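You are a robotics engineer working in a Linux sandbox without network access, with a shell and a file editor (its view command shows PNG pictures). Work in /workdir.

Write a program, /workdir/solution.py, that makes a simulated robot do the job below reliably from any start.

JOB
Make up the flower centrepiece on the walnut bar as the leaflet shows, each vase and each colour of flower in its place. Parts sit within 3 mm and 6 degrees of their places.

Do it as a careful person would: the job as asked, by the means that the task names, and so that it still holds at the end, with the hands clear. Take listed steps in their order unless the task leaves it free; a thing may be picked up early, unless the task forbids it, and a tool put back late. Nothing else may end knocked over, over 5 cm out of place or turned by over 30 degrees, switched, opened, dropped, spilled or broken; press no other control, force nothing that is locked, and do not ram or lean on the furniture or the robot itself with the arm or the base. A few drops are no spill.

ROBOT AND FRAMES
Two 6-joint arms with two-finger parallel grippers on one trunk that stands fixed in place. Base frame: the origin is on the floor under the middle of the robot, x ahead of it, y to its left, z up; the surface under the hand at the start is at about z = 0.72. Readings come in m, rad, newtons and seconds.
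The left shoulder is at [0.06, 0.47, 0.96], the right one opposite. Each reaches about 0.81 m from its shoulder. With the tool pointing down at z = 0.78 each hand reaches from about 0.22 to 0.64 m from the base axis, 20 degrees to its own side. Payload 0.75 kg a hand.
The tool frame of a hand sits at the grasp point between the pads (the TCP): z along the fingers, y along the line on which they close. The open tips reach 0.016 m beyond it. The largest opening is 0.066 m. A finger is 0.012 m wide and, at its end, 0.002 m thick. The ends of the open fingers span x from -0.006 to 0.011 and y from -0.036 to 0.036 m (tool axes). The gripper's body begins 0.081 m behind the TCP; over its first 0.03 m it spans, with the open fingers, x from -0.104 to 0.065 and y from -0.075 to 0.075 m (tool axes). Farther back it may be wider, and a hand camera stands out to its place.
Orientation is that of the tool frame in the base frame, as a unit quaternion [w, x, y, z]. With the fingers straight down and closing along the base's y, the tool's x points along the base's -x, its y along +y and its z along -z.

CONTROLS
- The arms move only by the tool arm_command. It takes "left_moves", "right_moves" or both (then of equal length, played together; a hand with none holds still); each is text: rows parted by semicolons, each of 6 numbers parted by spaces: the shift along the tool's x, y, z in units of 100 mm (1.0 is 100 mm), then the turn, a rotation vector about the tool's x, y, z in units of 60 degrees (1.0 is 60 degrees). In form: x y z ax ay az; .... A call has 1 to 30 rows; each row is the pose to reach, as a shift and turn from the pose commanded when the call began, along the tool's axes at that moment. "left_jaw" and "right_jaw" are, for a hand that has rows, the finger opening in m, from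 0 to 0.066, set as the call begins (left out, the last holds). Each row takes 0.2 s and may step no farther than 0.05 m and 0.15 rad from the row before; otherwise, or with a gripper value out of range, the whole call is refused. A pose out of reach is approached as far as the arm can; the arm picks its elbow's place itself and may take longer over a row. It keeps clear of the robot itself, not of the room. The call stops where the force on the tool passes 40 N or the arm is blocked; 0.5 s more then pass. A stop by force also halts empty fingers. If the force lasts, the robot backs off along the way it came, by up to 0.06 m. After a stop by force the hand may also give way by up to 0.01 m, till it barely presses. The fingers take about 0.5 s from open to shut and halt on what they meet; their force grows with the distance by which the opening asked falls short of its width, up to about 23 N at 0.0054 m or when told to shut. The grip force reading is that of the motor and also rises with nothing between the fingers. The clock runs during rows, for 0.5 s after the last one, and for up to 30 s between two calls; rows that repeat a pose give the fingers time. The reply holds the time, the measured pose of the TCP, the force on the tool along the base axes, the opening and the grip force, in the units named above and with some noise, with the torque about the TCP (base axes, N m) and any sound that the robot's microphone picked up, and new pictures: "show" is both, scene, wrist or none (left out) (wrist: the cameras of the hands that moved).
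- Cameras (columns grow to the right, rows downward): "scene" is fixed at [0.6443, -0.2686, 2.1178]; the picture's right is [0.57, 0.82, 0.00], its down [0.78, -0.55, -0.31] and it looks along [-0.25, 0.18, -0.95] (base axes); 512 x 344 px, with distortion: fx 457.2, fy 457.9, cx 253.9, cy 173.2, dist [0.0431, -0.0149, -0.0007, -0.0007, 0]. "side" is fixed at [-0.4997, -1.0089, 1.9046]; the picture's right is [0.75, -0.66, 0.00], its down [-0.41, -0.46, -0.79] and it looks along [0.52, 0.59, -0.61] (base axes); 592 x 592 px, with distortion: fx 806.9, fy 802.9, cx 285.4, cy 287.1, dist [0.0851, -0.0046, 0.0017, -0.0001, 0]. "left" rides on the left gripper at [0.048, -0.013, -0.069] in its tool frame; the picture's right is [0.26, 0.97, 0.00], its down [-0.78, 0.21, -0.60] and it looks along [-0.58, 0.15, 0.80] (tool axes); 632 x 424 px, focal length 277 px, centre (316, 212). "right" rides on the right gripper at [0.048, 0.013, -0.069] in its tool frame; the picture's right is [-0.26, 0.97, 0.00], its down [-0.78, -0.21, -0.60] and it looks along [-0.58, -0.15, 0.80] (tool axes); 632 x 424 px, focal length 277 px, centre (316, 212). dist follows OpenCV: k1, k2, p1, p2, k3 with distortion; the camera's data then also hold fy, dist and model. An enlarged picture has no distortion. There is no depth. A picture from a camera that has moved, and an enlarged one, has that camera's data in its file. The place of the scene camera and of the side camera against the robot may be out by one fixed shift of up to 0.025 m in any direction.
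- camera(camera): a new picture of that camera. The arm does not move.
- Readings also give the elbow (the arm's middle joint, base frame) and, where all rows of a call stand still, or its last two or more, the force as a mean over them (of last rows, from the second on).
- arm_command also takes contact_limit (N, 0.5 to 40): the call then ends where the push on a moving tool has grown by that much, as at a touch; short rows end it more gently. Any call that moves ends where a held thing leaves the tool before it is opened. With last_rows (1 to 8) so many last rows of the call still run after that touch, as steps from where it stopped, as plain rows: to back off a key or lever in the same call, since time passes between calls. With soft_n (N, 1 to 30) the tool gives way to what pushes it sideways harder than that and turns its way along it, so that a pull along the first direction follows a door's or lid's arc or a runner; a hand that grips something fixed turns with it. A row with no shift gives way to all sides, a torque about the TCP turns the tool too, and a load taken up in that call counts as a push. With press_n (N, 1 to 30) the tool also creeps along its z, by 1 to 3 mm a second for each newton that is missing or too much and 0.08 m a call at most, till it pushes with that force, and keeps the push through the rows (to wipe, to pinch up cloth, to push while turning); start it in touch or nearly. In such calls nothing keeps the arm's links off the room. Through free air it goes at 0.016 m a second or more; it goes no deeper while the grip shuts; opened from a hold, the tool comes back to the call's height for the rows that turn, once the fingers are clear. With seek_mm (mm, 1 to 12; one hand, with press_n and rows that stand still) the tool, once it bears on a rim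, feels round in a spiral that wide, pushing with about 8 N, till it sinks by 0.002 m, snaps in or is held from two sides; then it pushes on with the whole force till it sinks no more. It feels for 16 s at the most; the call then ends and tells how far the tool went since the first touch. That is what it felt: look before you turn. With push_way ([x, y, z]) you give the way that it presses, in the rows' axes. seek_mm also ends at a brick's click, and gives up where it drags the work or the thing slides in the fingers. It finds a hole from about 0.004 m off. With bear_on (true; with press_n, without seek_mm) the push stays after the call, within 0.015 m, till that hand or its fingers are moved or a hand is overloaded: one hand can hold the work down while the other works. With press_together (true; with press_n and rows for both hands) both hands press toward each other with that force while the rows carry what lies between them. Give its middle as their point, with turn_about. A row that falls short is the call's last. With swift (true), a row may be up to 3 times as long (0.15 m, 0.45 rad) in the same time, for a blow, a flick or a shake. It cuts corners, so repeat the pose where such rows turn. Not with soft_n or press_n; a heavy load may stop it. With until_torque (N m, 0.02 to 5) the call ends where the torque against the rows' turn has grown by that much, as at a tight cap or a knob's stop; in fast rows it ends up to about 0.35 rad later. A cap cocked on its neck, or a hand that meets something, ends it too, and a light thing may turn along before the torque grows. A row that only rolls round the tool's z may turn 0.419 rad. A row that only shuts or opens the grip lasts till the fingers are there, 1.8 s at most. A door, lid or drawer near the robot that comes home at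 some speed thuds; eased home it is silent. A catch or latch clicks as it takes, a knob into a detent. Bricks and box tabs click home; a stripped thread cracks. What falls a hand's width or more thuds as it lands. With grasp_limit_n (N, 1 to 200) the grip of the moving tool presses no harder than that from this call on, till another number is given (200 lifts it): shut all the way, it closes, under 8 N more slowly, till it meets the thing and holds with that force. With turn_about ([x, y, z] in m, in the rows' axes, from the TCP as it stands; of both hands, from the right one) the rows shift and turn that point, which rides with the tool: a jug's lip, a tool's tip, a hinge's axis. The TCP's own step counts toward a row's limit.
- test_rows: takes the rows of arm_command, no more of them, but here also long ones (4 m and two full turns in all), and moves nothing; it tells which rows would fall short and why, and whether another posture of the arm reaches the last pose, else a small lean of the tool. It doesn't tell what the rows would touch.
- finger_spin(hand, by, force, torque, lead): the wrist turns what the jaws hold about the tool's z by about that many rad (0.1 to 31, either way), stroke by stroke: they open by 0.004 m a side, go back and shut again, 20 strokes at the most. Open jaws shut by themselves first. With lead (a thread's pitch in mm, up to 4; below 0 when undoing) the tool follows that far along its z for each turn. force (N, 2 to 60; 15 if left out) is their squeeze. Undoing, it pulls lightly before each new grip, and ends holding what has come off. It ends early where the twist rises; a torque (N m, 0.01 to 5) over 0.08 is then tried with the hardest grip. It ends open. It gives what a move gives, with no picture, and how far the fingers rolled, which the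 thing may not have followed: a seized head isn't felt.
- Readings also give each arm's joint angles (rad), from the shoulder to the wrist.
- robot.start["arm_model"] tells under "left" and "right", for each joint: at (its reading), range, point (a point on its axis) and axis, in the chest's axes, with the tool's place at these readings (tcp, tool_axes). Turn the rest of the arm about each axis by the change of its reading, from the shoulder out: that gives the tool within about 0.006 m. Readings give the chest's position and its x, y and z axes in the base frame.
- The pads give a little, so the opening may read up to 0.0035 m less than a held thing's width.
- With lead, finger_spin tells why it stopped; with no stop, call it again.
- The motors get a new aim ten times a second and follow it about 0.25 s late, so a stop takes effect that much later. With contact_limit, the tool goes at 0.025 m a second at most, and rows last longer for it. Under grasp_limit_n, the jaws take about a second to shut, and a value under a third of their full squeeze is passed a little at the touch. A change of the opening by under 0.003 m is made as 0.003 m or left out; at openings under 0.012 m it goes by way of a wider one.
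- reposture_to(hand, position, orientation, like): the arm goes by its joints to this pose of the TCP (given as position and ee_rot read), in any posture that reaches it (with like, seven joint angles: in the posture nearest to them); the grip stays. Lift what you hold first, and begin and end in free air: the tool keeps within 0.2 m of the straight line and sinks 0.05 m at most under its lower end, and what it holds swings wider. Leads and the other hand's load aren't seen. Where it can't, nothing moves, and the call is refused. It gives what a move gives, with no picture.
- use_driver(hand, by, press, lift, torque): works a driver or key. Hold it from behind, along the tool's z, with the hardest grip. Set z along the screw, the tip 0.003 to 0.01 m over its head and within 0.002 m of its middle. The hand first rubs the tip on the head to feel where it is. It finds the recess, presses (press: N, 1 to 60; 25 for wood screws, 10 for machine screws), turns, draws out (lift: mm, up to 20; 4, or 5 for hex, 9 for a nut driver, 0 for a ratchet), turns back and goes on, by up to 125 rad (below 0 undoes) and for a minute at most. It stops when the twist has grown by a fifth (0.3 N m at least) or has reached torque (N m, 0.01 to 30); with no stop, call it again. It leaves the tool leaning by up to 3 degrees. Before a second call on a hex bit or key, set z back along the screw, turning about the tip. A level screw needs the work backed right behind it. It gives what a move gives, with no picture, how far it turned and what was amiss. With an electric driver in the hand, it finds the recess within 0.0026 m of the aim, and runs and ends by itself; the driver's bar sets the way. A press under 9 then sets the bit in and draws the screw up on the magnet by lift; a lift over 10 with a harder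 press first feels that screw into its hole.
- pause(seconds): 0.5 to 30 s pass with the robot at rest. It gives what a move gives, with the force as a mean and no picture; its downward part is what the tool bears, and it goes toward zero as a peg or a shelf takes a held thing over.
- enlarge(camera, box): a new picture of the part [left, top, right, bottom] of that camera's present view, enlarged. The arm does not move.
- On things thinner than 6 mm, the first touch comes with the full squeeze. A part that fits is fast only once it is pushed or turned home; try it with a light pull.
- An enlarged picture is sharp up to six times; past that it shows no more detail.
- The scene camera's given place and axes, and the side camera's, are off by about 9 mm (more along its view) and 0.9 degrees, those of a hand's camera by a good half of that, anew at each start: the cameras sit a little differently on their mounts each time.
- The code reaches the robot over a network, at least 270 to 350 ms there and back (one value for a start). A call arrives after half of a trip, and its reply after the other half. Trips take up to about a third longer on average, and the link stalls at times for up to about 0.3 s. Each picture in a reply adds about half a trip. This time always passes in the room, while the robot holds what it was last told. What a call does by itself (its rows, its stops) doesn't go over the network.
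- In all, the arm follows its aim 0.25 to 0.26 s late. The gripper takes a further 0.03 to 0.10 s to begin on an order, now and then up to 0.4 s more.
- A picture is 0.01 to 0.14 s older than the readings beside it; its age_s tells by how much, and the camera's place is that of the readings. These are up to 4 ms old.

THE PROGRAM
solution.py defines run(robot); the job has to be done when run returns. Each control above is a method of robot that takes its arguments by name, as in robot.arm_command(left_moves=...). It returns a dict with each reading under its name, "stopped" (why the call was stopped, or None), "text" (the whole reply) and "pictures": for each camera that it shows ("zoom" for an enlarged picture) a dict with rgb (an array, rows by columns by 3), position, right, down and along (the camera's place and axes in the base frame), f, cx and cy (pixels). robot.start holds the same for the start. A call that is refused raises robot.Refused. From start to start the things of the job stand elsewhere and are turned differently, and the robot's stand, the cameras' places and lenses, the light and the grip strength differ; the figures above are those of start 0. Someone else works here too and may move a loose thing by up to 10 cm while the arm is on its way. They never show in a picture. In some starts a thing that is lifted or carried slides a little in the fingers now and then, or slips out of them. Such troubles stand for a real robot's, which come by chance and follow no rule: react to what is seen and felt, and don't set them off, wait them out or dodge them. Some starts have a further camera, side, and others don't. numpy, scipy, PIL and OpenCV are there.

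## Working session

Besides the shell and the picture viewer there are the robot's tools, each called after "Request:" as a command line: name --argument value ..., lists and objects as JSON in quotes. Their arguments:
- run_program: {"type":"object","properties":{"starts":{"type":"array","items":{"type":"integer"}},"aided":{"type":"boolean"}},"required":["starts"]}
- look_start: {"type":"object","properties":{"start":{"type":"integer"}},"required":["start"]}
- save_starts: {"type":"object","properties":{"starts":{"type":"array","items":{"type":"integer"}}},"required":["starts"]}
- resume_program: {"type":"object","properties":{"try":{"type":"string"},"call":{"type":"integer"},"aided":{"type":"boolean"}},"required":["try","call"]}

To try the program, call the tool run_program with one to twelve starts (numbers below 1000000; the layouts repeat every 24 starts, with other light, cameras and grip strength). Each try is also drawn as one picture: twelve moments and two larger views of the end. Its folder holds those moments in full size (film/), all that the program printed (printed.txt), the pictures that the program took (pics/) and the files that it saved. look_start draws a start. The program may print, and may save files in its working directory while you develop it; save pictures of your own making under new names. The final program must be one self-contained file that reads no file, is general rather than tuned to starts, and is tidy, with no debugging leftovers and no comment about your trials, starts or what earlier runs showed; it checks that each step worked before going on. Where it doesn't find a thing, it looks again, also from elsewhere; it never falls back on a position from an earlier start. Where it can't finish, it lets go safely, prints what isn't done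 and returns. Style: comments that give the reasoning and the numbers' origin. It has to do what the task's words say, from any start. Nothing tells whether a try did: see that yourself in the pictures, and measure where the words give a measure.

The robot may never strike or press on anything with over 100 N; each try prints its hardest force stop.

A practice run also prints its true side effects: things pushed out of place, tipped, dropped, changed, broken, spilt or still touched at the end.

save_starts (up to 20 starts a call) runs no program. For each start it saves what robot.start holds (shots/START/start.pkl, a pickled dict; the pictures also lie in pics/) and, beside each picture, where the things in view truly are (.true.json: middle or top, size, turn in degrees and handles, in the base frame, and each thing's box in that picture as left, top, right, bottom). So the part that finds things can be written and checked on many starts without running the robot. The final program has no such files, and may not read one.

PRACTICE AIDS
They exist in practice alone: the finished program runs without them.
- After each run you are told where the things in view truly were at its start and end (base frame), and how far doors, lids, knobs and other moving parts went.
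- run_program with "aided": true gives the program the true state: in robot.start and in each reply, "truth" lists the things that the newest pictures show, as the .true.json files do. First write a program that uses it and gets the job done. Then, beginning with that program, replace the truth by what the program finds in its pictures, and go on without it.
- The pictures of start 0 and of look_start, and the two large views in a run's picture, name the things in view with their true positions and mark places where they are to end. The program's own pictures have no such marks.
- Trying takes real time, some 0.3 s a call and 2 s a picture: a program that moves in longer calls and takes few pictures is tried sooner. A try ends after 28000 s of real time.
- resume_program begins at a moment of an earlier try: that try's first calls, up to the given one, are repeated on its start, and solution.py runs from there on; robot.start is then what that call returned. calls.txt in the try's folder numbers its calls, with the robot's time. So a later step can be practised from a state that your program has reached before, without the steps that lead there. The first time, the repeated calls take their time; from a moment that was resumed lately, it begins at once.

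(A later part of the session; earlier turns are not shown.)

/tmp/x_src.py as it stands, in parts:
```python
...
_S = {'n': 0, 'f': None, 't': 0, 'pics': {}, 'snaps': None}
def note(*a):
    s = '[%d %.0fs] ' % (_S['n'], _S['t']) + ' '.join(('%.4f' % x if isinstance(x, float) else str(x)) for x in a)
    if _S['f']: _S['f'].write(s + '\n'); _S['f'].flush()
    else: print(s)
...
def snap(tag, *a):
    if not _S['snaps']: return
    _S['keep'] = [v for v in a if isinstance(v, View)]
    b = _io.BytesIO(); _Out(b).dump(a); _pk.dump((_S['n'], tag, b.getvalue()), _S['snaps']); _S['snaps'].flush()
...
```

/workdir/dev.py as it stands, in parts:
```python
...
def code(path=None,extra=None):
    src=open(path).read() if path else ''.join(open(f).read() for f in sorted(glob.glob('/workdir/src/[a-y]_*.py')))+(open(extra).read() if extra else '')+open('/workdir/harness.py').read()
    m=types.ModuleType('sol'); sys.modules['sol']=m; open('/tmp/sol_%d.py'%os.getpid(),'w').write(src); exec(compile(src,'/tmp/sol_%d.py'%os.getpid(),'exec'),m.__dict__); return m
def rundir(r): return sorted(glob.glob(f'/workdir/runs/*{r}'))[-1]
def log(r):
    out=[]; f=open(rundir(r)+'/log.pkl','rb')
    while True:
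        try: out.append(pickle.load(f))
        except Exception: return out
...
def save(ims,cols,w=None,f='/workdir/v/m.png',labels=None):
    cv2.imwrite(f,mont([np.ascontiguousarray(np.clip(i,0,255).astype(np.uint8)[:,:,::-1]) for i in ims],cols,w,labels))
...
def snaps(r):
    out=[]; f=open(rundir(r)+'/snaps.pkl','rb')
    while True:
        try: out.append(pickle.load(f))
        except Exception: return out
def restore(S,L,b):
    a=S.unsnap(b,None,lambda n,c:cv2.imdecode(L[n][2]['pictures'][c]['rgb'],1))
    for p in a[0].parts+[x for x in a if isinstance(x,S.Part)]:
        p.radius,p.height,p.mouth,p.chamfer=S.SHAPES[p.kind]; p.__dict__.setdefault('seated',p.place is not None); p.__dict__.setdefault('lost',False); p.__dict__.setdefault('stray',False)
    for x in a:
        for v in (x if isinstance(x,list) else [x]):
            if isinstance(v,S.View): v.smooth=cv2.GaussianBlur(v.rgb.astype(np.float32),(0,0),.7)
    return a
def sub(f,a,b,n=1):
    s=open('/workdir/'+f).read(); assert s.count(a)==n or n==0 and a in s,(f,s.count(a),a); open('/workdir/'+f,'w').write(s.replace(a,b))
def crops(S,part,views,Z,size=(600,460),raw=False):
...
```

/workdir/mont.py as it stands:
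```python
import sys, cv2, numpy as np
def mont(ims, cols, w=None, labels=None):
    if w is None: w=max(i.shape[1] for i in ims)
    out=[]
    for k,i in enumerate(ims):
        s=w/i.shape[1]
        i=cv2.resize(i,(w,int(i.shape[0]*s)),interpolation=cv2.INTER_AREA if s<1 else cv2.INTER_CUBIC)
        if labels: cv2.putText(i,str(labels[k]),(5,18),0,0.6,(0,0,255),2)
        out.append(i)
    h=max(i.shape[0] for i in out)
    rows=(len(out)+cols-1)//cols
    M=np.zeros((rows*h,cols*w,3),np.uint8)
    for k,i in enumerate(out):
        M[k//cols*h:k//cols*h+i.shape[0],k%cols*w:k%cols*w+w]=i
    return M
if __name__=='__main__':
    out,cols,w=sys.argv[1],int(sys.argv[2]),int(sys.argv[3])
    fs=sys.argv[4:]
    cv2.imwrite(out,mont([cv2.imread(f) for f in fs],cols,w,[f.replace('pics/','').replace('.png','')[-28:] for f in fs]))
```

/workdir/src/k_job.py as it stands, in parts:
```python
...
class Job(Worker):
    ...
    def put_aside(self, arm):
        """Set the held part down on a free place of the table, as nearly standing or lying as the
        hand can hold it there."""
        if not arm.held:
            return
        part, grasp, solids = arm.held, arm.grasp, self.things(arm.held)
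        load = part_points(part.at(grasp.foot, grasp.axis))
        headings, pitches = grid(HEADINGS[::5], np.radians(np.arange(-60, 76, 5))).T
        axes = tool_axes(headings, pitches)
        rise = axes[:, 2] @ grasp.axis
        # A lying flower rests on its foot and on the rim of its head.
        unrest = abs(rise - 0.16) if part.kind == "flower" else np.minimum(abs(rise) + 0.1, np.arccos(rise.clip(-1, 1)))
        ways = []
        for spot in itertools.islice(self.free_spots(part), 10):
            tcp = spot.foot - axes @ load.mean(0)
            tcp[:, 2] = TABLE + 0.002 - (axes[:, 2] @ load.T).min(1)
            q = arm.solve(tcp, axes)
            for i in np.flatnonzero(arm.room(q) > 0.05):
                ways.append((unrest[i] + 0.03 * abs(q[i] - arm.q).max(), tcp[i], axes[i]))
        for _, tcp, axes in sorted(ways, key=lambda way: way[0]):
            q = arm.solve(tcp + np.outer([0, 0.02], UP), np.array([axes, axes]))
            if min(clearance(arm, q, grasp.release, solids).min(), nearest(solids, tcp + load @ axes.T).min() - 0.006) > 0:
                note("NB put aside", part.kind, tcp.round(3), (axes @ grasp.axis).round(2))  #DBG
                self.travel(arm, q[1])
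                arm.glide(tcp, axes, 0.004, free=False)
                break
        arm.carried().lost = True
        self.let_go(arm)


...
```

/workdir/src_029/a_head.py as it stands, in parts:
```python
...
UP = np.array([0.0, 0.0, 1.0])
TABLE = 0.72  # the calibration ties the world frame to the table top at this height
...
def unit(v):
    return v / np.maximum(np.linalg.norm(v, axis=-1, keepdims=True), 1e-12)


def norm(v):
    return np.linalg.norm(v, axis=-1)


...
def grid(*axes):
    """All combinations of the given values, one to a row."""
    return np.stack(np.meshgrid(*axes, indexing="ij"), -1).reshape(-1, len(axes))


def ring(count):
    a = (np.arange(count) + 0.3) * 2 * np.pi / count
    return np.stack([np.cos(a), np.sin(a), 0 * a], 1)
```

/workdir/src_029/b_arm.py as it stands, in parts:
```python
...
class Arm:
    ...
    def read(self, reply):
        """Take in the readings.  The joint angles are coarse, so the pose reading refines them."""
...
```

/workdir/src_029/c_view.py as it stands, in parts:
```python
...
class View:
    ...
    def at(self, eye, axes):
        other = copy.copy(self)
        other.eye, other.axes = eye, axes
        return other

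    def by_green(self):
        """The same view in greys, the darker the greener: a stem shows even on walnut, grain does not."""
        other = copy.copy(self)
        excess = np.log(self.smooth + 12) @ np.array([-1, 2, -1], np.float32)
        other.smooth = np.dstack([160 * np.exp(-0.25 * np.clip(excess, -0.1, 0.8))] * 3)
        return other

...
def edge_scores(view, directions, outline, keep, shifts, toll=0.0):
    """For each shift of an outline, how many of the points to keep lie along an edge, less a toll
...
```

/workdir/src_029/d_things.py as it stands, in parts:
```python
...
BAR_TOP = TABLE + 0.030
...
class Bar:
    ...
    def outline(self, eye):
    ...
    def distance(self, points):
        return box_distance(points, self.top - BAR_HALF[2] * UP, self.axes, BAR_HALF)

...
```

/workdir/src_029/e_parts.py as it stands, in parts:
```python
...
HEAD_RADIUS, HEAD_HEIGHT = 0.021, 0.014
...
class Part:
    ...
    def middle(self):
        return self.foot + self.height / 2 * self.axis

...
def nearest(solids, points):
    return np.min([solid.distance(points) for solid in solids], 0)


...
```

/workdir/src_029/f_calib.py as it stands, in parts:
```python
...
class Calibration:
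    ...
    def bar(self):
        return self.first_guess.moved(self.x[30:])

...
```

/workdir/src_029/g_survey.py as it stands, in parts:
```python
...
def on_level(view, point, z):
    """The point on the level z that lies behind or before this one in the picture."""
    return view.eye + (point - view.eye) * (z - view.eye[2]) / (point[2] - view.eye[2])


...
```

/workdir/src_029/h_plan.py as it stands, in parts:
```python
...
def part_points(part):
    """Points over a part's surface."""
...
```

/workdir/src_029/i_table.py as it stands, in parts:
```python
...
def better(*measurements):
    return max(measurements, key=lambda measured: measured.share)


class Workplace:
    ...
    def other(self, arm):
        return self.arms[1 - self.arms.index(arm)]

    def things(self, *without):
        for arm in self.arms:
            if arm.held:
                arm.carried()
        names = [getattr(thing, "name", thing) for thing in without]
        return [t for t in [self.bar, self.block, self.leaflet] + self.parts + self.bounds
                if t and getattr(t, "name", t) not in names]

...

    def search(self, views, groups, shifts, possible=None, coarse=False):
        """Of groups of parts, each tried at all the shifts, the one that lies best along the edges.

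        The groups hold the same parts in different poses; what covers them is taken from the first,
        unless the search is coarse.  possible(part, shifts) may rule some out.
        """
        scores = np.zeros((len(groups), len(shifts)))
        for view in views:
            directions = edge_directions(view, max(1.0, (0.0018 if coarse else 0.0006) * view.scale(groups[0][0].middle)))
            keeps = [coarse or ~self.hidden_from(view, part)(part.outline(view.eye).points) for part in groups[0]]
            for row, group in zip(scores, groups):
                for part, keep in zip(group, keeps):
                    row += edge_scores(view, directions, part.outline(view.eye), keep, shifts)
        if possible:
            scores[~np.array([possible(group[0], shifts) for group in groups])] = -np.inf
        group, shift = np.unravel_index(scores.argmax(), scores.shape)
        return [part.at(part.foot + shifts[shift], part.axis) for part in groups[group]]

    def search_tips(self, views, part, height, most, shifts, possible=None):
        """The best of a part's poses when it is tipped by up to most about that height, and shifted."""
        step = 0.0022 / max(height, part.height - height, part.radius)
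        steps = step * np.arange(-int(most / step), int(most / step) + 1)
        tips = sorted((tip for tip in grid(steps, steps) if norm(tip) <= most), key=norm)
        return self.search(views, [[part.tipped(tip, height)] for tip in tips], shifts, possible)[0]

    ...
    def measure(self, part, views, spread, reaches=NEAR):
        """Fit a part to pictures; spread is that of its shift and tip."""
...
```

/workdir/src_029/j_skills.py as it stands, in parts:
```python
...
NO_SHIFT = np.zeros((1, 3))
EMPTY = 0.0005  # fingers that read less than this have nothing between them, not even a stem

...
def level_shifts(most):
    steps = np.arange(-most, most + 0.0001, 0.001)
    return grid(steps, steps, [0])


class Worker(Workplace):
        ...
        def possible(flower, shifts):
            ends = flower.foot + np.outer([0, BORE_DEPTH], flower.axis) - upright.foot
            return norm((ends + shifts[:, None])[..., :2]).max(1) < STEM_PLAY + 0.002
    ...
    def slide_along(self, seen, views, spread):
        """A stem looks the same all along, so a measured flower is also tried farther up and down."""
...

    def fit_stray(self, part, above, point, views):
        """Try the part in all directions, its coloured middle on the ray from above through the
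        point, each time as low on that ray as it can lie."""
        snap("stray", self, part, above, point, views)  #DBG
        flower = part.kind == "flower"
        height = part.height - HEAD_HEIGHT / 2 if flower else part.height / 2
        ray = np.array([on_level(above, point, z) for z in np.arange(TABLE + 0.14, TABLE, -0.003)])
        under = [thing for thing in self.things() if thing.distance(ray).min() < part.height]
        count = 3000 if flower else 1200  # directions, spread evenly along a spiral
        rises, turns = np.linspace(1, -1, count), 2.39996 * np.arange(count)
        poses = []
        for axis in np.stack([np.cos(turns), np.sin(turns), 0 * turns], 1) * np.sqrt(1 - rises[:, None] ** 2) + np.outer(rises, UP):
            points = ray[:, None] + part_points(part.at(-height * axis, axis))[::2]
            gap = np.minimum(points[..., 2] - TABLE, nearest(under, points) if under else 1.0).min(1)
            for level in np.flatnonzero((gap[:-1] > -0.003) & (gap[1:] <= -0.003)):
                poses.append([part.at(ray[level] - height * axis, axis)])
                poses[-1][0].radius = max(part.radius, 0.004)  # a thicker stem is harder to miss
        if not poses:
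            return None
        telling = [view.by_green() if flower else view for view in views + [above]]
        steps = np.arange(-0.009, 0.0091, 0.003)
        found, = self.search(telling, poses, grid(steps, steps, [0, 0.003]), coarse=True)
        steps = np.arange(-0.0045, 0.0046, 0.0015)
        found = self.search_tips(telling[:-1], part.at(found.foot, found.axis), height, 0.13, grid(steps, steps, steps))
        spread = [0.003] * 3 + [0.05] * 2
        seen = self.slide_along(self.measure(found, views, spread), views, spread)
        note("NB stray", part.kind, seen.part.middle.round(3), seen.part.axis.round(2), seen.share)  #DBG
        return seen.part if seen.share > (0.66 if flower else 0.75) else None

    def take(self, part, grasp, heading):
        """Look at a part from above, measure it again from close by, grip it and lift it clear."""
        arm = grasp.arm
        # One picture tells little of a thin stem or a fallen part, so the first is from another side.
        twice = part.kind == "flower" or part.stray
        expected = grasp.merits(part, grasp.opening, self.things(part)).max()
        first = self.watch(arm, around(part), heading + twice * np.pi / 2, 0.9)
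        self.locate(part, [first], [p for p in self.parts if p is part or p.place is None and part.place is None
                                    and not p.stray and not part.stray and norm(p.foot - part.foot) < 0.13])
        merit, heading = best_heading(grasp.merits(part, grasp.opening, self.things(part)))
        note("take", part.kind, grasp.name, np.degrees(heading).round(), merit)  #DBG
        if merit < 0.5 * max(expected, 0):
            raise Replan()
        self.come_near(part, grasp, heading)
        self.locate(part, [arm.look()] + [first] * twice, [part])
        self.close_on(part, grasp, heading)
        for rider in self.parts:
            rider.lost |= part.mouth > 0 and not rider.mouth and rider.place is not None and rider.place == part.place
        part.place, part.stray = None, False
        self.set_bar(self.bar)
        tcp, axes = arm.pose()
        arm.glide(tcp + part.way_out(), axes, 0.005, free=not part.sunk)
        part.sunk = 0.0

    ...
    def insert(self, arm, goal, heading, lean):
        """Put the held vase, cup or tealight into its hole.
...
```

View /workdir/v/m.png

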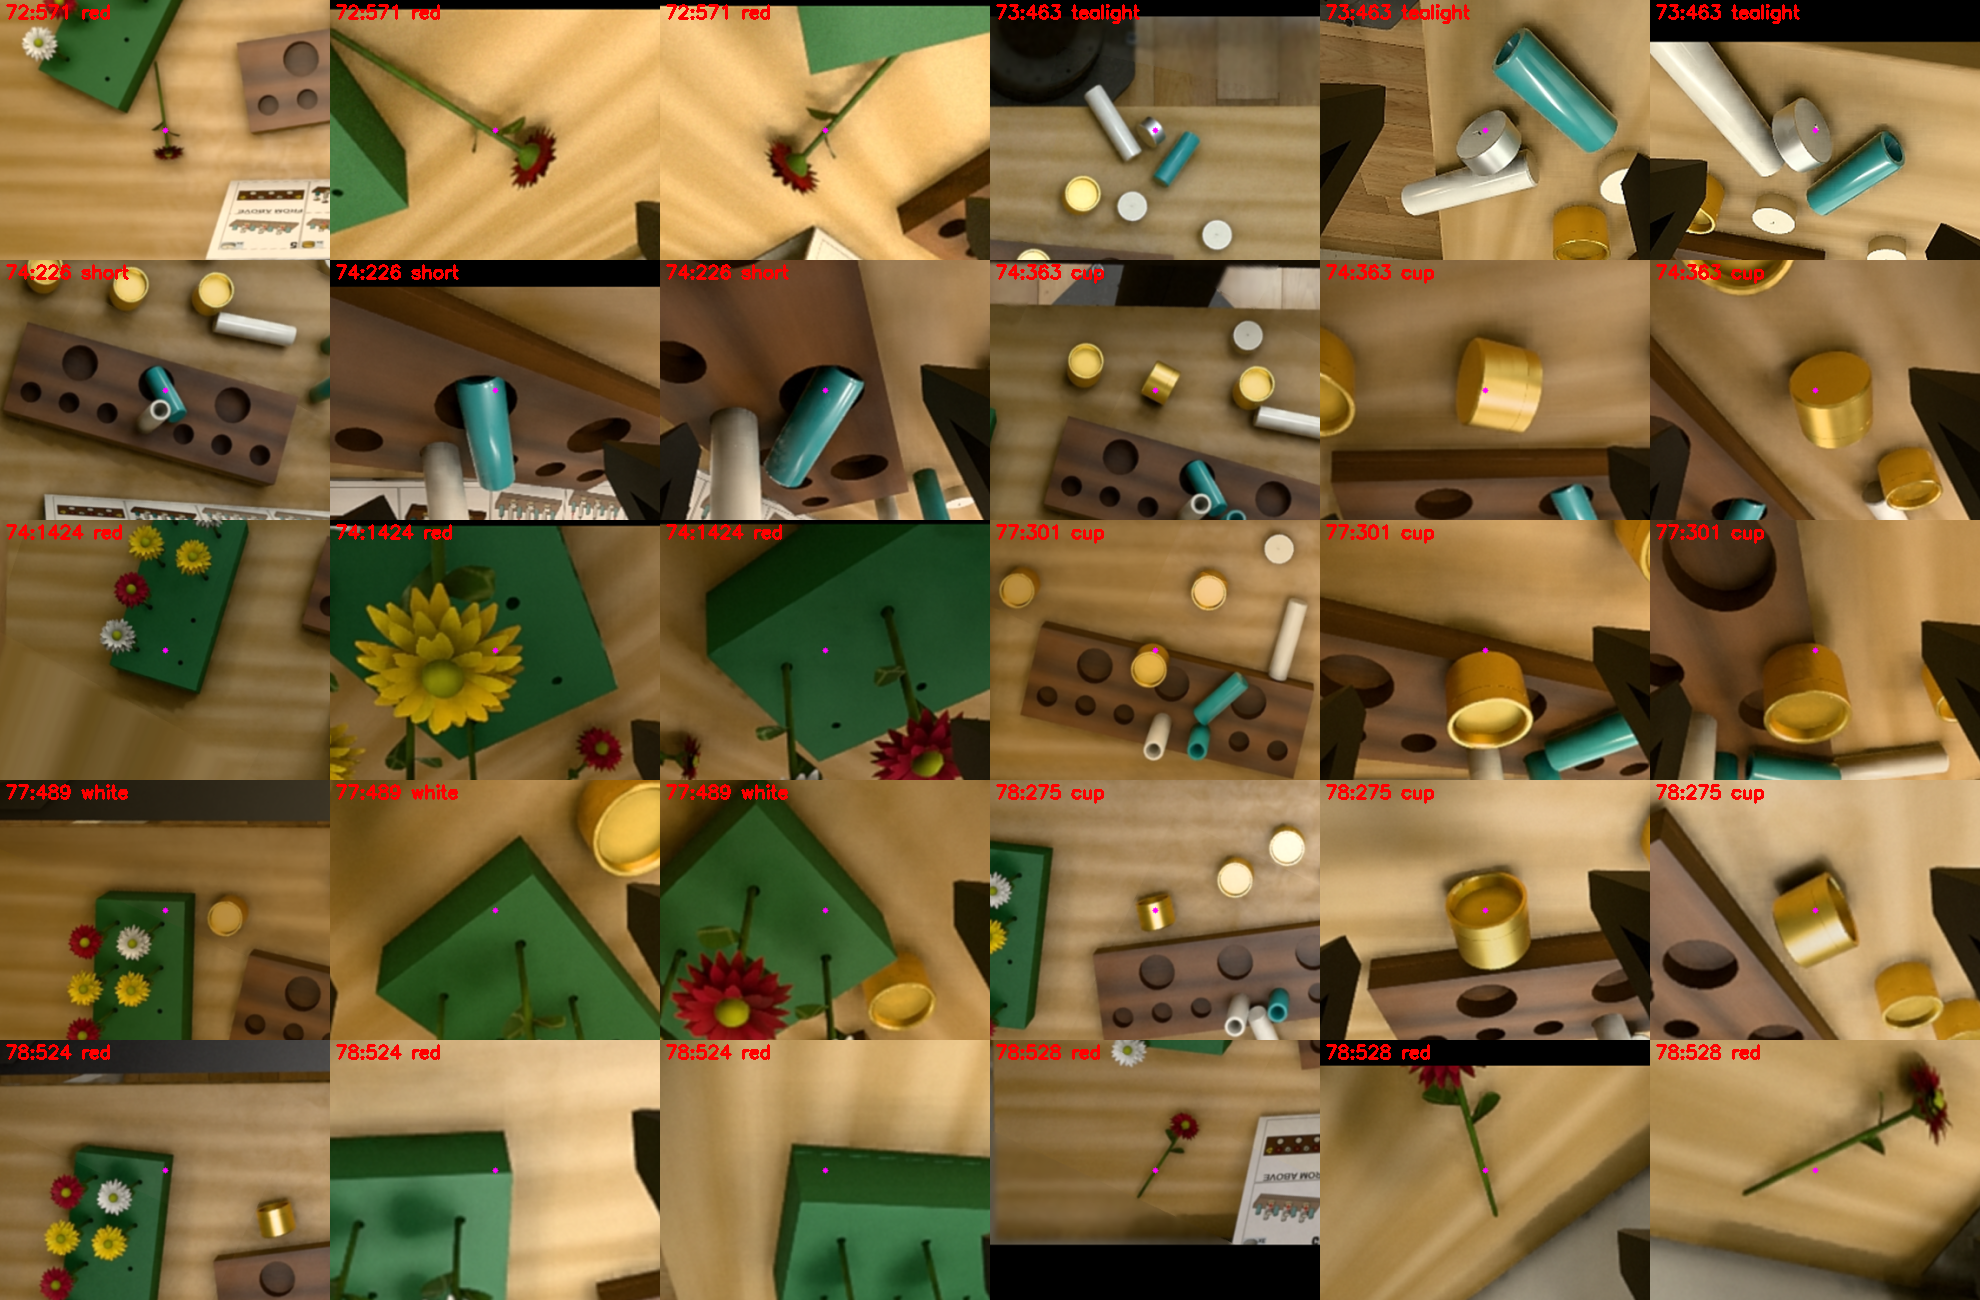

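```bash
cd /workdir && sed -n '/^LIGHTER/,$p;' src/c_view.py | head -5; grep -n "^def \|^class \|^[A-Z_]* *=" src/c_view.py src/d_things.py src/e_parts.py | cut -c1-140; sed -n '/^def edge_directions/,/^def fit_near/p' src/c_view.py src/d_things.py | head -70; sed -n '/^class Part/,/^def /p' src/e_parts.py
```

```text
LIGHTER = np.array([[0.15, 0.15, 0.95], [0.55, -0.6, 0.6]], np.float32).T
NEAR, WIDE = (4, 3, 2, 2), (10, 6, 4, 3, 2, 2)  # reaches in pixels, for a fit that starts 1 mm or 3 mm off


def firm(spread):
src/c_view.py:8:LIGHTER = np.array([[0.15, 0.15, 0.95], [0.55, -0.6, 0.6]], np.float32).T
src/c_view.py:12:def firm(spread):
src/c_view.py:17:class View:
src/c_view.py:87:def sample(image, pixels):
src/c_view.py:95:class Outline:
src/c_view.py:112:def find_edges(view, pixels, across, step, reach):
src/c_view.py:129:class Sight:
src/c_view.py:159:def fit(sights, prior, reaches, start=0.0):
src/c_view.py:187:def fit_near_or_far(sights, prior):
src/c_view.py:201:def edge_directions(view, blur=1.0):
src/c_view.py:212:def edge_scores(view, directions, outline, keep, shifts, toll=0.0):
src/d_things.py:7:BAR_HALF = np.array([0.185, 0.060, 0.015])
src/d_things.py:8:BAR_TOP = TABLE + 0.030
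src/d_things.py:9:SOCKETS = np.array([[0.052 * k, 0.028, 0] for k in range(-3, 4)] + [[0.104 * k, -0.026, 0] for k in (-1, 0, 1)])
src/d_things.py:10:SOCKET_RADII = [0.0134] * 7 + [0.0234] * 3
src/d_things.py:13:def box_distance(points, middle, axes, half):
src/d_things.py:18:class Bar:
src/d_things.py:60:def lightness(view, blur):
src/d_things.py:64:def spot_bar(view, filled=()):
src/d_things.py:87:def first_aim(view, bar, hidden):
src/e_parts.py:5:SHAPES = {"tall": (0.013, 0.105, 0.009, 0.0), "short": (0.013, 0.075, 0.009, 0.0),
src/e_parts.py:14:STEPS = [("tall", None, (1, 3, 5)), ("short", None, (0, 2, 4, 6)), ("cup", None, (7, 8, 9)),
src/e_parts.py:19:def missing(parts):
src/e_parts.py:25:def cylinder_distance(points, foot, axis, radius, low, high):
src/e_parts.py:32:class Part:
src/e_parts.py:129:class Box:
src/e_parts.py:142:HAND_BOXES = [([0.0025, 0, -0.087], [0.0225, 0.075, 0.019]), ([0.050, 0, -0.083], [0.015, 0.027, 0.020]),
src/e_parts.py:147:def finger_section(back):
src/e_parts.py:152:class Hand:
src/e_parts.py:169:def hand_points(width):
src/e_parts.py:183:def nearest(solids, points):
src/e_parts.py:187:def shadow(eye, solids, margin=0.002):
src/e_parts.py:199:def finger_mask(view, margin):
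def edge_directions(view, blur=1.0):
    """At each pixel the direction of the edge there, of length 1 at a clear edge and 0 where there
    is none: first with its angle doubled, so that light on dark is the same as dark on light, then
    twice pointing to the lighter side."""
    picture = np.log(cv2.GaussianBlur(view.smooth, (0, 0), blur) + 20)
    gx, gy = (cv2.Sobel(picture, cv2.CV_32F, *order) / 8 for order in ((1, 0), (0, 1)))
    size = np.sum(gx ** 2 + gy ** 2, -1) + (0.015 / blur) ** 2
    return (np.dstack([np.sum(gx ** 2 - gy ** 2, -1), np.sum(2 * gx * gy, -1)]) / size[..., None],
            np.dstack([gx @ LIGHTER, gy @ LIGHTER]) / np.sqrt(size[..., None]))


def edge_scores(view, directions, outline, keep, shifts, toll=0.0):
    """For each shift of an outline, how many of the points to keep lie along an edge, less a toll
    for each of them that is in the picture."""
    keep = keep & outline.facing
    if not keep.any():
        return np.zeros(len(shifts))
    (x, y), step = outline.in_picture(view)[1][keep].T, outline.step[keep]
    pixels = view.project(outline.points[keep] + shifts[:, None])
    doubled, lighter = (np.moveaxis(sample(image, pixels), -1, 0) for image in directions)
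    scores = np.where(step == 0, doubled[0] * (x ** 2 - y ** 2) + doubled[1] * 2 * x * y,
                      np.max(step * (lighter[:2] * x + lighter[2:] * y), 0))
    return np.sum((scores - toll) * view.inside(pixels), 1)


# ---------------------------------------------------------------------------------- the things

# The bar, measured in enlarged pictures.  Its x runs from the leaflet's left to its right, its
# y away from the robot: seven vase sockets at the back, three cup sockets in front.
BAR_HALF = np.array([0.185, 0.060, 0.015])
BAR_TOP = TABLE + 0.030
SOCKETS = np.array([[0.052 * k, 0.028, 0] for k in range(-3, 4)] + [[0.104 * k, -0.026, 0] for k in (-1, 0, 1)])
SOCKET_RADII = [0.0134] * 7 + [0.0234] * 3


def box_distance(points, middle, axes, half):
    d = abs((points - middle) @ axes) - half
    return norm(np.maximum(d, 0)) + np.minimum(d.max(-1), 0)


class Bar:
    def __init__(self, x, y, yaw, filled=()):
        self.place = np.array([x, y, yaw], float)
        self.axes = turn(2, yaw)
        self.top = np.array([x, y, BAR_TOP])
        self.ahead = yaw + np.pi / 2  # the bearing from its front to its back
        self.filled = filled  # sockets with a part in them, whose rims say nothing

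    def moved(self, x):
        return Bar(*(self.place + x), self.filled)

    def socket(self, index):
        return self.top + self.axes @ SOCKETS[index]

    def outline(self, eye):
        pieces = []
        for index, radius in enumerate(SOCKET_RADII):
            out = ring(28 if index < 7 else 40) @ self.axes.T
            pieces.append((self.socket(index) + radius * out, out[:, [1, 0, 2]] * [-1, 1, 0], out,
                           1, index not in self.filled))
        for i, count in ((0, 22), (1, 64)):
            along = self.axes[:, 1 - i]
            run = np.linspace(-0.96, 0.96, count)[:, None] * BAR_HALF[1 - i] * along
            for out in (self.axes[:, i], -self.axes[:, i]):
                middle = self.top + BAR_HALF[i] * out
                # Where the side is in view, the top's edge lies between two faces of walnut and
                # the lighter table begins at the foot; elsewhere it begins at the top's edge.
                in_view = unit(eye - middle) @ out
                pieces.append((middle + run, along, out, int(in_view < 0), True))
                pieces.append((middle + run - 2 * BAR_HALF[2] * UP, along, out, 1, in_view > 0.06))
class Part:
    """A vase, cup, tealight or flower: a cylinder from its foot along its axis."""

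    def __init__(self, kind, foot, axis=UP, colour=None):
        self.kind, self.colour, self.name = kind, colour, object()
        self.foot, self.axis = np.array(foot, float), np.array(axis, float)
        self.radius, self.height, self.mouth, self.chamfer = SHAPES[kind]
        self.sunk = 0.0  # how much of its lower end is out of sight in a hole
        self.place = None  # the socket that it stands in or over, once it is put there
        self.seated = False  # whether it was seen to sit there as it should
        self.lost = False  # whether it has turned out not to be where it is noted
        self.stray = False  # whether it has fallen, so that only the hands can measure it

    @property
    def top(self):
        return self.foot + self.height * self.axis

    @property
    def middle(self):
        return self.foot + self.height / 2 * self.axis

    def way_out(self):
        """The shift that takes it out of its hole, or off what it lies on."""
        return (self.sunk + 0.013) * (self.axis if self.sunk else UP)

    def at(self, foot, axis):
        other = copy.copy(self)
        other.foot, other.axis = foot, axis
        return other

    def tipped(self, angles, height):
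        """Tipped by two small angles about the point at that height of its axis."""
        axis = unit(self.axis + frame_about(self.axis)[:, :2] @ angles)
        return self.at(self.foot + (self.axis - axis) * height, axis)

    def moved(self, x):
        """Shifted by x[:3], and tipped about its middle by x[3:5]."""
        return self.at(self.foot + x[:3], self.axis).tipped(x[3:5], self.height / 2)

    def distance(self, points):
        d = cylinder_distance(points, self.foot, self.axis, self.radius, 0, self.height)
        if self.kind == "flower":
            d = np.minimum(d, cylinder_distance(points, self.foot, self.axis, HEAD_RADIUS,
                                                self.height - HEAD_HEIGHT, self.height))
        return d

    def outline(self, eye):
        flower = self.kind == "flower"
        offset = eye - self.foot
        rise = offset @ self.axis
        toward = unit(offset - rise * self.axis)
        side, away = np.cross(self.axis, toward), max(offset @ toward, 1e-4)
        cos, above = min(self.radius / away, 1.0), (rise - self.height) / away
        heights = np.arange(0.003, self.height - (0.019 if flower else 0.002), 0.002)
        shown = (heights > self.sunk + 0.002) & (cos < 0.7)
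        if flower:
            depth = self.height - HEAD_HEIGHT - heights  # under the head, whose rim hides what is behind it
            shown &= depth * (away - HEAD_RADIUS) > (rise - self.height + HEAD_HEIGHT) * HEAD_RADIUS
        pieces = []
        for sign in (1, -1):
            out = cos * toward + sign * np.sqrt(1 - cos ** 2) * side
            pieces.append((self.foot + self.radius * out + heights[:, None] * self.axis, self.axis, out, int(flower), shown))
        if flower:  # the calyx; then the stem's round end, and the heart, a ball flattened to 0.68
            heights = np.linspace(0.0028, 0.0072, 7)[:, None]
            cos = np.clip(CALYX_FLARE * (rise - CALYX_APEX) / away, -1, 1)
            shown = (PETALS - CALYX_APEX - heights[:, 0]) * (away - HEAD_RADIUS) > (rise - PETALS) * HEAD_RADIUS
            for sign in (1, -1):
                out = cos * toward + sign * np.sqrt(1 - cos ** 2) * side
                along = self.axis + CALYX_FLARE * out
                pieces.append((self.foot + CALYX_APEX * self.axis + heights * along, along, out, 1, shown & (abs(cos) < 0.6)))
            for height, radius, flat, count in ((self.radius, self.radius, 1.0, 12), (HEART_HEIGHT, HEART_RADIUS, 0.68, 44)):
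                squash = np.eye(3) + (flat - 1) * np.outer(self.axis, self.axis)
                up = unit(np.cross(np.linalg.solve(squash, offset - height * self.axis), side))
                out = ring(count) @ np.array([side, up, 0 * up])
                along = ring(count) @ np.array([up, -side, 0 * up]) @ squash
                if flat == 1:
                    shown = (out @ up < 0) & (self.sunk == 0)
                else:  # from low down the petals cover its lower half
                    shown = (above > 0.6) | (above > 0.15) & (out @ up > 0.3)
                pieces.append((self.foot + height * self.axis + radius * out @ squash, along, out, int(flat == 1), shown))
            return Outline(pieces)
        out = ring(int(self.radius / 0.0004)) @ np.array([toward, side, self.axis])
        along, near = np.cross(self.axis, out), out @ toward > cos + 0.15
        pieces.append((self.foot + self.radius * out + self.chamfer * self.axis, along, out,
                       0, (near | (rise < 0)) & (self.sunk == 0)))
        vase = self.kind in ("tall", "short")  # whose top does not stand out against its near side
        pieces.append((self.top + (self.radius - 0.0002) * out - 0.0002 * self.axis, along, out,
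                       0, ~near | (above > 0.2 and not vase) if above > 0 else near))
        if vase:
            pieces.append((self.top + self.mouth * out, along, out, 0, above > 0.3))
        elif self.kind == "cup":  # its rounded rim ends inside 0.9 mm down, and it has a seam 8.4 mm down
            pieces.append((self.top + self.mouth * out - 0.0009 * self.axis, along, out,
                           0, (out @ toward < -0.4) & (above > 0.15)))
            pieces.append((self.top + self.radius * out - 0.0084 * self.axis, along, out, 0, out @ toward > cos + 0.35))
        return Outline(pieces)


class Box:
    def __init__(self, middle, axes, half):
        self.middle, self.axes, self.half = np.array(middle), axes, np.array(half)

    def distance(self, points):
        return box_distance(points, self.middle, self.axes, self.half)

    def corners(self):
        return self.middle + grid([-1, 1], [-1, 1], [-1, 1]) * self.half @ self.axes.T


# The gripper behind its fingers, in tool axes (middle, half size), measured in the other hand's
# pictures: the fingers' rail, the camera, the bracket on the other side, and the wrist.
HAND_BOXES = [([0.0025, 0, -0.087], [0.0225, 0.075, 0.019]), ([0.050, 0, -0.083], [0.015, 0.027, 0.020]),
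              ([-0.06, 0, -0.112], [0.06, 0.025, 0.026]), ([0, 0, -0.17], [0.035, 0.04, 0.065])]
FINGER_TIP, FINGER_MIDDLE = 0.016, 0.0035  # where the fingers end along z, and where they lie along x


def finger_section(back):
```

```bash
cd /workdir && python3 - <<'E'
import dev
dev.sub('src/i_table.py','''    def search(self, views, groups, shifts, possible=None, coarse=False):
        """Of groups of parts, each tried at all the shifts, the one that lies best along the edges.

        The groups hold the same parts in different poses; what covers them is taken from the first,
        unless the search is coarse.  possible(part, shifts) may rule some out.
        """
''','''    def ranking(self, views, groups, shifts, possible=None, coarse=False):
        """Groups of parts, each at its best shift, those first that lie best along the edges.

        The groups hold the same parts in different poses; what covers them is taken from the first,
        unless the search is coarse.  possible(part, shifts) may rule some out.
        """
''')
dev.sub('src/i_table.py','''row += edge_scores(view, directions, part.outline(view.eye), keep, shifts)
''','''row += edge_scores(view, directions, part.outline(view.eye), keep, shifts, 0.2 * coarse)
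''')
dev.sub('src/i_table.py','''        group, shift = np.unravel_index(scores.argmax(), scores.shape)
        return [part.at(part.foot + shifts[shift], part.axis) for part in groups[group]]
''','''        for i in np.argsort(-scores.max(1), kind="stable"):
            yield [part.at(part.foot + shifts[scores[i].argmax()], part.axis) for part in groups[i]]

    def search(self, *how):
        return next(self.ranking(*how))
''')
s=open('src/j_skills.py').read()
a=s.index('    def fit_stray'); b=s.index('    def take(')
s=s[:a]+'''    def resting_poses(self, part, above, point):
        """The part in all directions, its coloured middle on the ray from above through the point,
        each time as low on that ray as it can lie."""
        height = part.height - HEAD_HEIGHT / 2 if part.kind == "flower" else part.height / 2
        ray = np.array([on_level(above, point, z) for z in np.arange(TABLE + 0.14, TABLE, -0.003)])
        under = [thing for thing in self.things() if thing.distance(ray).min() < part.height]
        for axis in sphere(3000 if part.kind == "flower" else 1200):
            points = ray[:, None] + part_points(part.at(-height * axis, axis))[::2]
            gap = np.minimum(points[..., 2] - TABLE, nearest(under, points) if under else 1.0).min(1)
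            for level in np.flatnonzero((gap[:-1] > -0.003) & (gap[1:] <= -0.003)):
                yield part.at(ray[level] - height * axis, axis)

    @staticmethod
    def level_poses(part, above, point):
        """The part standing either way up or lying all round, on the table and on the bar."""
        flower = part.kind == "flower"
        height = 0.09 if flower else part.height / 2
        for axis, floor in itertools.product([UP, -UP, *unit(ring(120 if flower else 72) + flower * LYING_RISE * UP)], (TABLE, BAR_TOP)):
            lowest = part_points(part.at(-height * axis, axis))[:, 2].min()
            yield part.at(on_level(above, point, floor - lowest) - height * axis, axis)

    def fit_stray(self, part, above, point, views):
        """Measure the likeliest of the poses that a fallen part can have near the point."""
        snap("stray", self, part, above, point, views)  #DBG
        flower = part.kind == "flower"
        telling = [view.by_green() if flower else view for view in views + [above]]
        thick = copy.copy(part)
        thick.radius = max(part.radius, 0.004)  # a thicker stem is harder to miss
        near, fine, spread = np.arange(-0.009, 0.0091, 0.003), np.arange(-0.003, 0.0031, 0.0015), [0.003] * 3 + [0.05] * 2
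        starts = []
        for poses, shifts in ((self.level_poses(thick, above, point), 3 * level_shifts(0.016 if flower else 0.006)),
                              (self.resting_poses(thick, above, point), grid(near, near, [0, 0.003]))):
            count = len(starts) + 4
            for found, in self.ranking(telling, [[thick.at(UP, UP)]] + [[pose] for pose in poses], shifts, coarse=True):
                if len(starts) < count and all(norm(found.foot - other.foot) + norm(found.top - other.top) > 0.018 for other in starts):
                    starts.append(part.at(found.foot, found.axis))
        fits = [self.measure(self.search_tips(telling[:-1], start, part.height / 2, 0.1, grid(fine, fine, fine)), views, spread)
                for start in starts]
        _S['fits'] = fits  #DBG
        seen = self.slide_along(better(*fits), views, spread)
        note("NB stray", part.kind, seen.part.middle.round(3), seen.part.axis.round(2), seen.share)  #DBG
        return seen.part if seen.share > (0.66 if flower else 0.75) else None

'''+s[b:]
s=s.replace('''EMPTY = 0.0005''','''LYING_RISE = 0.16  # the slope of a flower that lies on its foot and on the rim of its head
EMPTY = 0.0005''')
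open('src/j_skills.py','w').write(s)
dev.sub('src/k_job.py','''        # A lying flower rests on its foot and on the rim of its head.
        unrest = abs(rise - 0.16)''','''        unrest = abs(rise - LYING_RISE)''')
open('src/a_head.py','a').write('''

def sphere(count):
    """Directions spread evenly along a spiral."""
    rises, turns = np.linspace(1, -1, count), 2.39996 * np.arange(count)
    return np.stack([np.cos(turns), np.sin(turns), 0 * turns], 1) * np.sqrt(1 - rises[:, None] ** 2) + np.outer(rises, UP)
''')
E
cat > ex/s7.py <<'E'
# redo fit_stray on snaps: RUN_startNN[:call,call]
import sys,re,time; sys.path.insert(0,'/workdir')
from dev import *
S=code(); N=[]; S.note=lambda *a:N.append(a); ims=[]; lab=[]
for a in sys.argv[1:]:
    r,*n=a.split(':'); L=log(r); t=open(rundir(r)+'/notes.txt').read()
    for s in snaps(r):
        if s[1]!='stray' or n and str(s[0]) not in n[0].split(','): continue
        job,part,above,point,views=restore(S,L,s[2]); t0=time.time()
        job.fit_stray(part,above,point,views); x=N[-1]
        old=re.search(r'\[%d \d+s\] NB stray.* ([\d.]+)\n'%s[0],t)
        print(r[-2:],s[0],part.colour or part.kind,'old',old[1][:4],'new %.2f'%x[-1],x[2],x[3],' '.join('%.0f'%(100*f.share) for f in S._S['fits']),'%.0fs'%(time.time()-t0),flush=True)
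E
(python3 ex/s7.py 029_start72:116,233,308,403,571,673,679 029_start73:112,219,463,565,598,710,701 029_start75:118,486,556 029_start76:178,372,451 > /tmp/a.txt &
python3 ex/s7.py 029_start74:122,226,316,363,1019,1424 029_start77:115,217,301,305,550,603,489 029_start78:117,275,280,339,528,596,519 029_start79 > /tmp/b.txt; wait); cat /tmp/a.txt /tmp/b.txt
```

```text
72 116 tall old 0.94 new 0.95 [0.496 0.104 0.764] [-0.38  0.93  0.02] 95 94 90 94 91 73 94 84 15s
72 233 short old 0.90 new 0.94 [0.456 0.002 0.763] [-0.55 -0.84 -0.01] 94 90 89 50 82 50 55 77 13s
72 308 cup old 0.78 new 0.71 [ 0.402 -0.073  0.748] [ 0.58  0.6  -0.56] 47 48 49 46 63 71 55 44 13s
72 403 cup old 0.86 new 0.87 [ 0.39  -0.052  0.749] [ 0.77 -0.   -0.64] 58 53 50 48 45 51 86 87 13s
72 571 red old 0.30 new 0.94 [ 0.526 -0.312  0.733] [0.97 0.17 0.16] 89 55 22 94 39 37 30 29 50s
72 673 red old 0.83 new 0.84 [ 0.23  -0.311  0.785] [ 0.01 -0.01 -1.  ] 84 68 74 31 46 43 84 44 49s
72 679 white old 0.55 new 0.60 [0.486 0.084 0.816] [0.01 0.99 0.1 ] 50 41 39 32 60 46 25 26 54s
73 112 tall old 0.95 new 0.96 [0.381 0.037 0.731] [-0.85 -0.52  0.01] 96 95 95 96 88 83 88 87 16s
73 219 short old 0.94 new 0.94 [0.43  0.121 0.731] [-0.81  0.58 -0.01] 94 94 63 57 94 68 54 51 12s
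73 463 tealight old 0.57 new 0.90 [0.393 0.087 0.738] [-0.63  0.77 -0.  ] 52 51 84 90 50 53 53 45 8s
73 565 tealight old 0.57 new 0.66 [0.392 0.088 0.739] [ 0.5  -0.01 -0.87] 46 45 36 38 46 53 56 66 8s
73 598 tealight old 0.56 new 0.59 [0.396 0.096 0.736] [-0.32  0.66 -0.68] 49 49 29 35 52 51 59 48 8s
73 701 tealight old 0.32 new 0.43 [ 0.566 -0.462  0.761] [0.02 0.05 1.  ] 32 17 39 43 23 29 34 35 12s
73 710 red old 0.98 new 0.98 [ 0.583 -0.402  0.835] [-0. -0. -1.] 97 94 27 83 22 23 95 47 55s
75 118 tall old 0.89 new 0.89 [ 0.466 -0.01   0.763] [ 0.34 -0.94  0.02] 89 89 85 88 70 88 68 84 15s
75 486 red old 1.00 new 1.00 [0.609 0.018 0.733] [-0.12 -0.98  0.16] 61 100 63 85 46 53 54 37 50s
75 556 white old 0.46 new 0.63 [ 0.468 -0.015  0.761] [ 0.44 -0.88  0.16] 53 24 63 20 36 38 45 25 56s
76 178 short old 0.92 new 0.94 [0.489 0.081 0.763] [0.35 0.94 0.  ] 92 90 92 94 79 83 84 89 11s
76 372 tealight old 0.92 new 0.94 [0.46  0.006 0.759] [ 0.01  0.   -1.  ] 92 94 40 37 48 48 38 30 8s
76 451 red old 0.65 new 0.38 [ 0.337 -0.317  0.867] [ 0.37 -0.7  -0.61] 26 22 28 29 38 38 27 38 79s
74 122 tall old 0.96 new 0.96 [0.37  0.104 0.732] [0.19 0.98 0.  ] 96 95 94 96 64 67 70 67 16s
74 226 short old 0.57 new 0.62 [ 0.482 -0.045  0.845] [ 0.93  0.31 -0.19] 55 55 48 36 39 44 42 62 15s
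74 316 short old 0.51 new 0.51 [ 0.459 -0.02   0.765] [0.95 0.28 0.16] 40 47 46 38 48 51 42 48 15s
74 363 cup old 0.67 new 0.69 [ 0.319 -0.076  0.744] [-0.47 -0.88  0.01] 45 41 69 34 43 31 41 41 12s
74 1019 short old 0.88 new 0.90 [ 0.469 -0.016  0.762] [-0.38 -0.82 -0.42] 50 52 40 0 54 49 90 49 15s
74 1424 red old 0.38 new 0.89 [ 0.529 -0.44   0.795] [ 0.03  0.05 -1.  ] 55 57 56 0 37 22 26 20 53s
77 115 tall old 0.92 new 0.97 [0.385 0.13  0.731] [ 0.96 -0.27  0.01] 92 97 94 97 56 63 51 45 15s
77 217 short old 0.82 new 0.94 [0.456 0.041 0.762] [ 0.68 -0.74 -0.02] 83 94 42 0 59 53 56 50 13s
77 301 cup old 0.45 new 0.89 [ 0.409 -0.048  0.768] [ 0.   -0.01  1.  ] 89 80 52 50 61 33 51 50 13s
77 305 cup old 0.89 new 0.90 [ 0.408 -0.049  0.768] [ 0.   -0.01  1.  ] 90 79 48 59 43 61 41 52 14s
77 489 white old 0.41 new 0.65 [ 0.287 -0.296  0.728] [-0.06 -0.99  0.08] 30 27 57 24 17 27 26 0 58s
77 550 white old 0.83 new 0.83 [ 0.461 -0.242  0.786] [-0.01  0.   -1.  ] 39 83 38 39 21 14 23 24 55s
77 603 white old 0.99 new 0.99 [0.418 0.272 0.731] [-0.82 -0.55  0.14] 99 90 89 30 51 98 53 39 48s
78 117 tall old 0.87 new 0.89 [0.535 0.005 0.763] [ 0.8  -0.6  -0.04] 87 86 77 76 63 89 42 54 15s
78 275 cup old 0.40 new 0.52 [ 0.394 -0.122  0.742] [ 0.03  0.42 -0.91] 44 50 44 46 52 51 43 43 13s
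78 280 cup old 0.41 new 0.86 [ 0.392 -0.119  0.745] [-0.98 -0.22 -0.02] 44 49 43 86 50 49 43 36 14s
78 339 cup old 0.45 new 0.57 [ 0.39  -0.12   0.744] [-0.96 -0.26  0.07] 49 46 41 57 39 42 44 46 14s
78 519 cup old 0.23 new 0.29 [ 0.518 -0.333  0.775] [ 1.   -0.08 -0.04] 27 24 29 29 25 27 18 21 14s
78 528 red old 0.52 new 0.98 [ 0.692 -0.378  0.73 ] [-0.83  0.54  0.15] 98 23 40 27 48 47 31 27 49s
78 596 red old 0.96 new 0.96 [ 0.691 -0.377  0.731] [-0.83  0.54  0.16] 0 96 22 68 22 35 22 40 52s
79 134 tall old 0.90 new 0.91 [ 0.614 -0.009  0.802] [0. 0. 1.] 91 91 41 45 56 57 91 46 17s
```

```bash
cd /workdir && cat > ex/s8.py <<'E'
# measure a stray snap from a given pose and show overlays: RUN_startNN:call:mx,my,mz,ax,ay,az
import sys,re,time; sys.path.insert(0,'/workdir')
from dev import *
S=code(); S.note=lambda *a:None; ims=[]; lab=[]
for a in sys.argv[1:]:
    r,n,p=a.split(':'); L=log(r); s=[s for s in snaps(r) if s[1]=='stray' and s[0]==int(n)][0]
    job,part,above,point,views=restore(S,L,s[2]); p=np.array(eval(p)); ax=S.unit(p[3:]); part=part.at(p[:3]-part.height/2*ax,ax)
    m=job.measure(part,views,[.003]*3+[.05]*2,S.WIDE); m=job.measure(m.part,views,[.003]*3+[.05]*2); print(a[9:18],m.share,m.part.middle,m.part.axis,S._S['last'][2:])
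    c=crops(S,m.part,views,max(.08,1.3*part.height),(480,400)); ims+=c; lab+=[a[9:16]]*len(c)
save(ims,4,480,labels=lab)
E
python3 ex/s8.py 029_start74:363:.319,-.076,.744,-.47,-.88,0 029_start78:339:.392,-.119,.745,-.98,-.22,0 029_start78:275:.392,-.119,.745,-.98,-.22,0 029_start73:565:.393,.087,.738,-.63,.77,0 029_start74:226:.469,-.016,.762,-.38,-.82,-.42 029_start73:598:.393,.087,.738,-.63,.77,0
```

```text
74:363:.3 0.6877076411960132 [ 0.3191 -0.076   0.7443] [-0.4725 -0.8813  0.0121] (array([ 94, 113]), array([151, 150]))
78:339:.3 0.8525179856115108 [ 0.3922 -0.1188  0.7436] [-0.9773 -0.2114 -0.0141] (array([134, 103]), array([150, 128]))
78:275:.3 0.8633093525179856 [ 0.392  -0.1188  0.744 ] [-0.9755 -0.2191 -0.0183] (array([136, 104]), array([150, 128]))
73:565:.3 0.930379746835443 [0.3934 0.0867 0.7383] [-0.6411  0.7674 -0.0012] (array([72, 75]), array([79, 79]))
74:226:.4 0.3586206896551724 [ 0.4669 -0.0161  0.761 ] [-0.4041 -0.7424 -0.5343] (array([30, 22]), array([72, 73]))
73:598:.3 0.9177215189873418 [0.3931 0.0869 0.7386] [-0.6344  0.773  -0.0055] (array([71, 74]), array([79, 79]))
```

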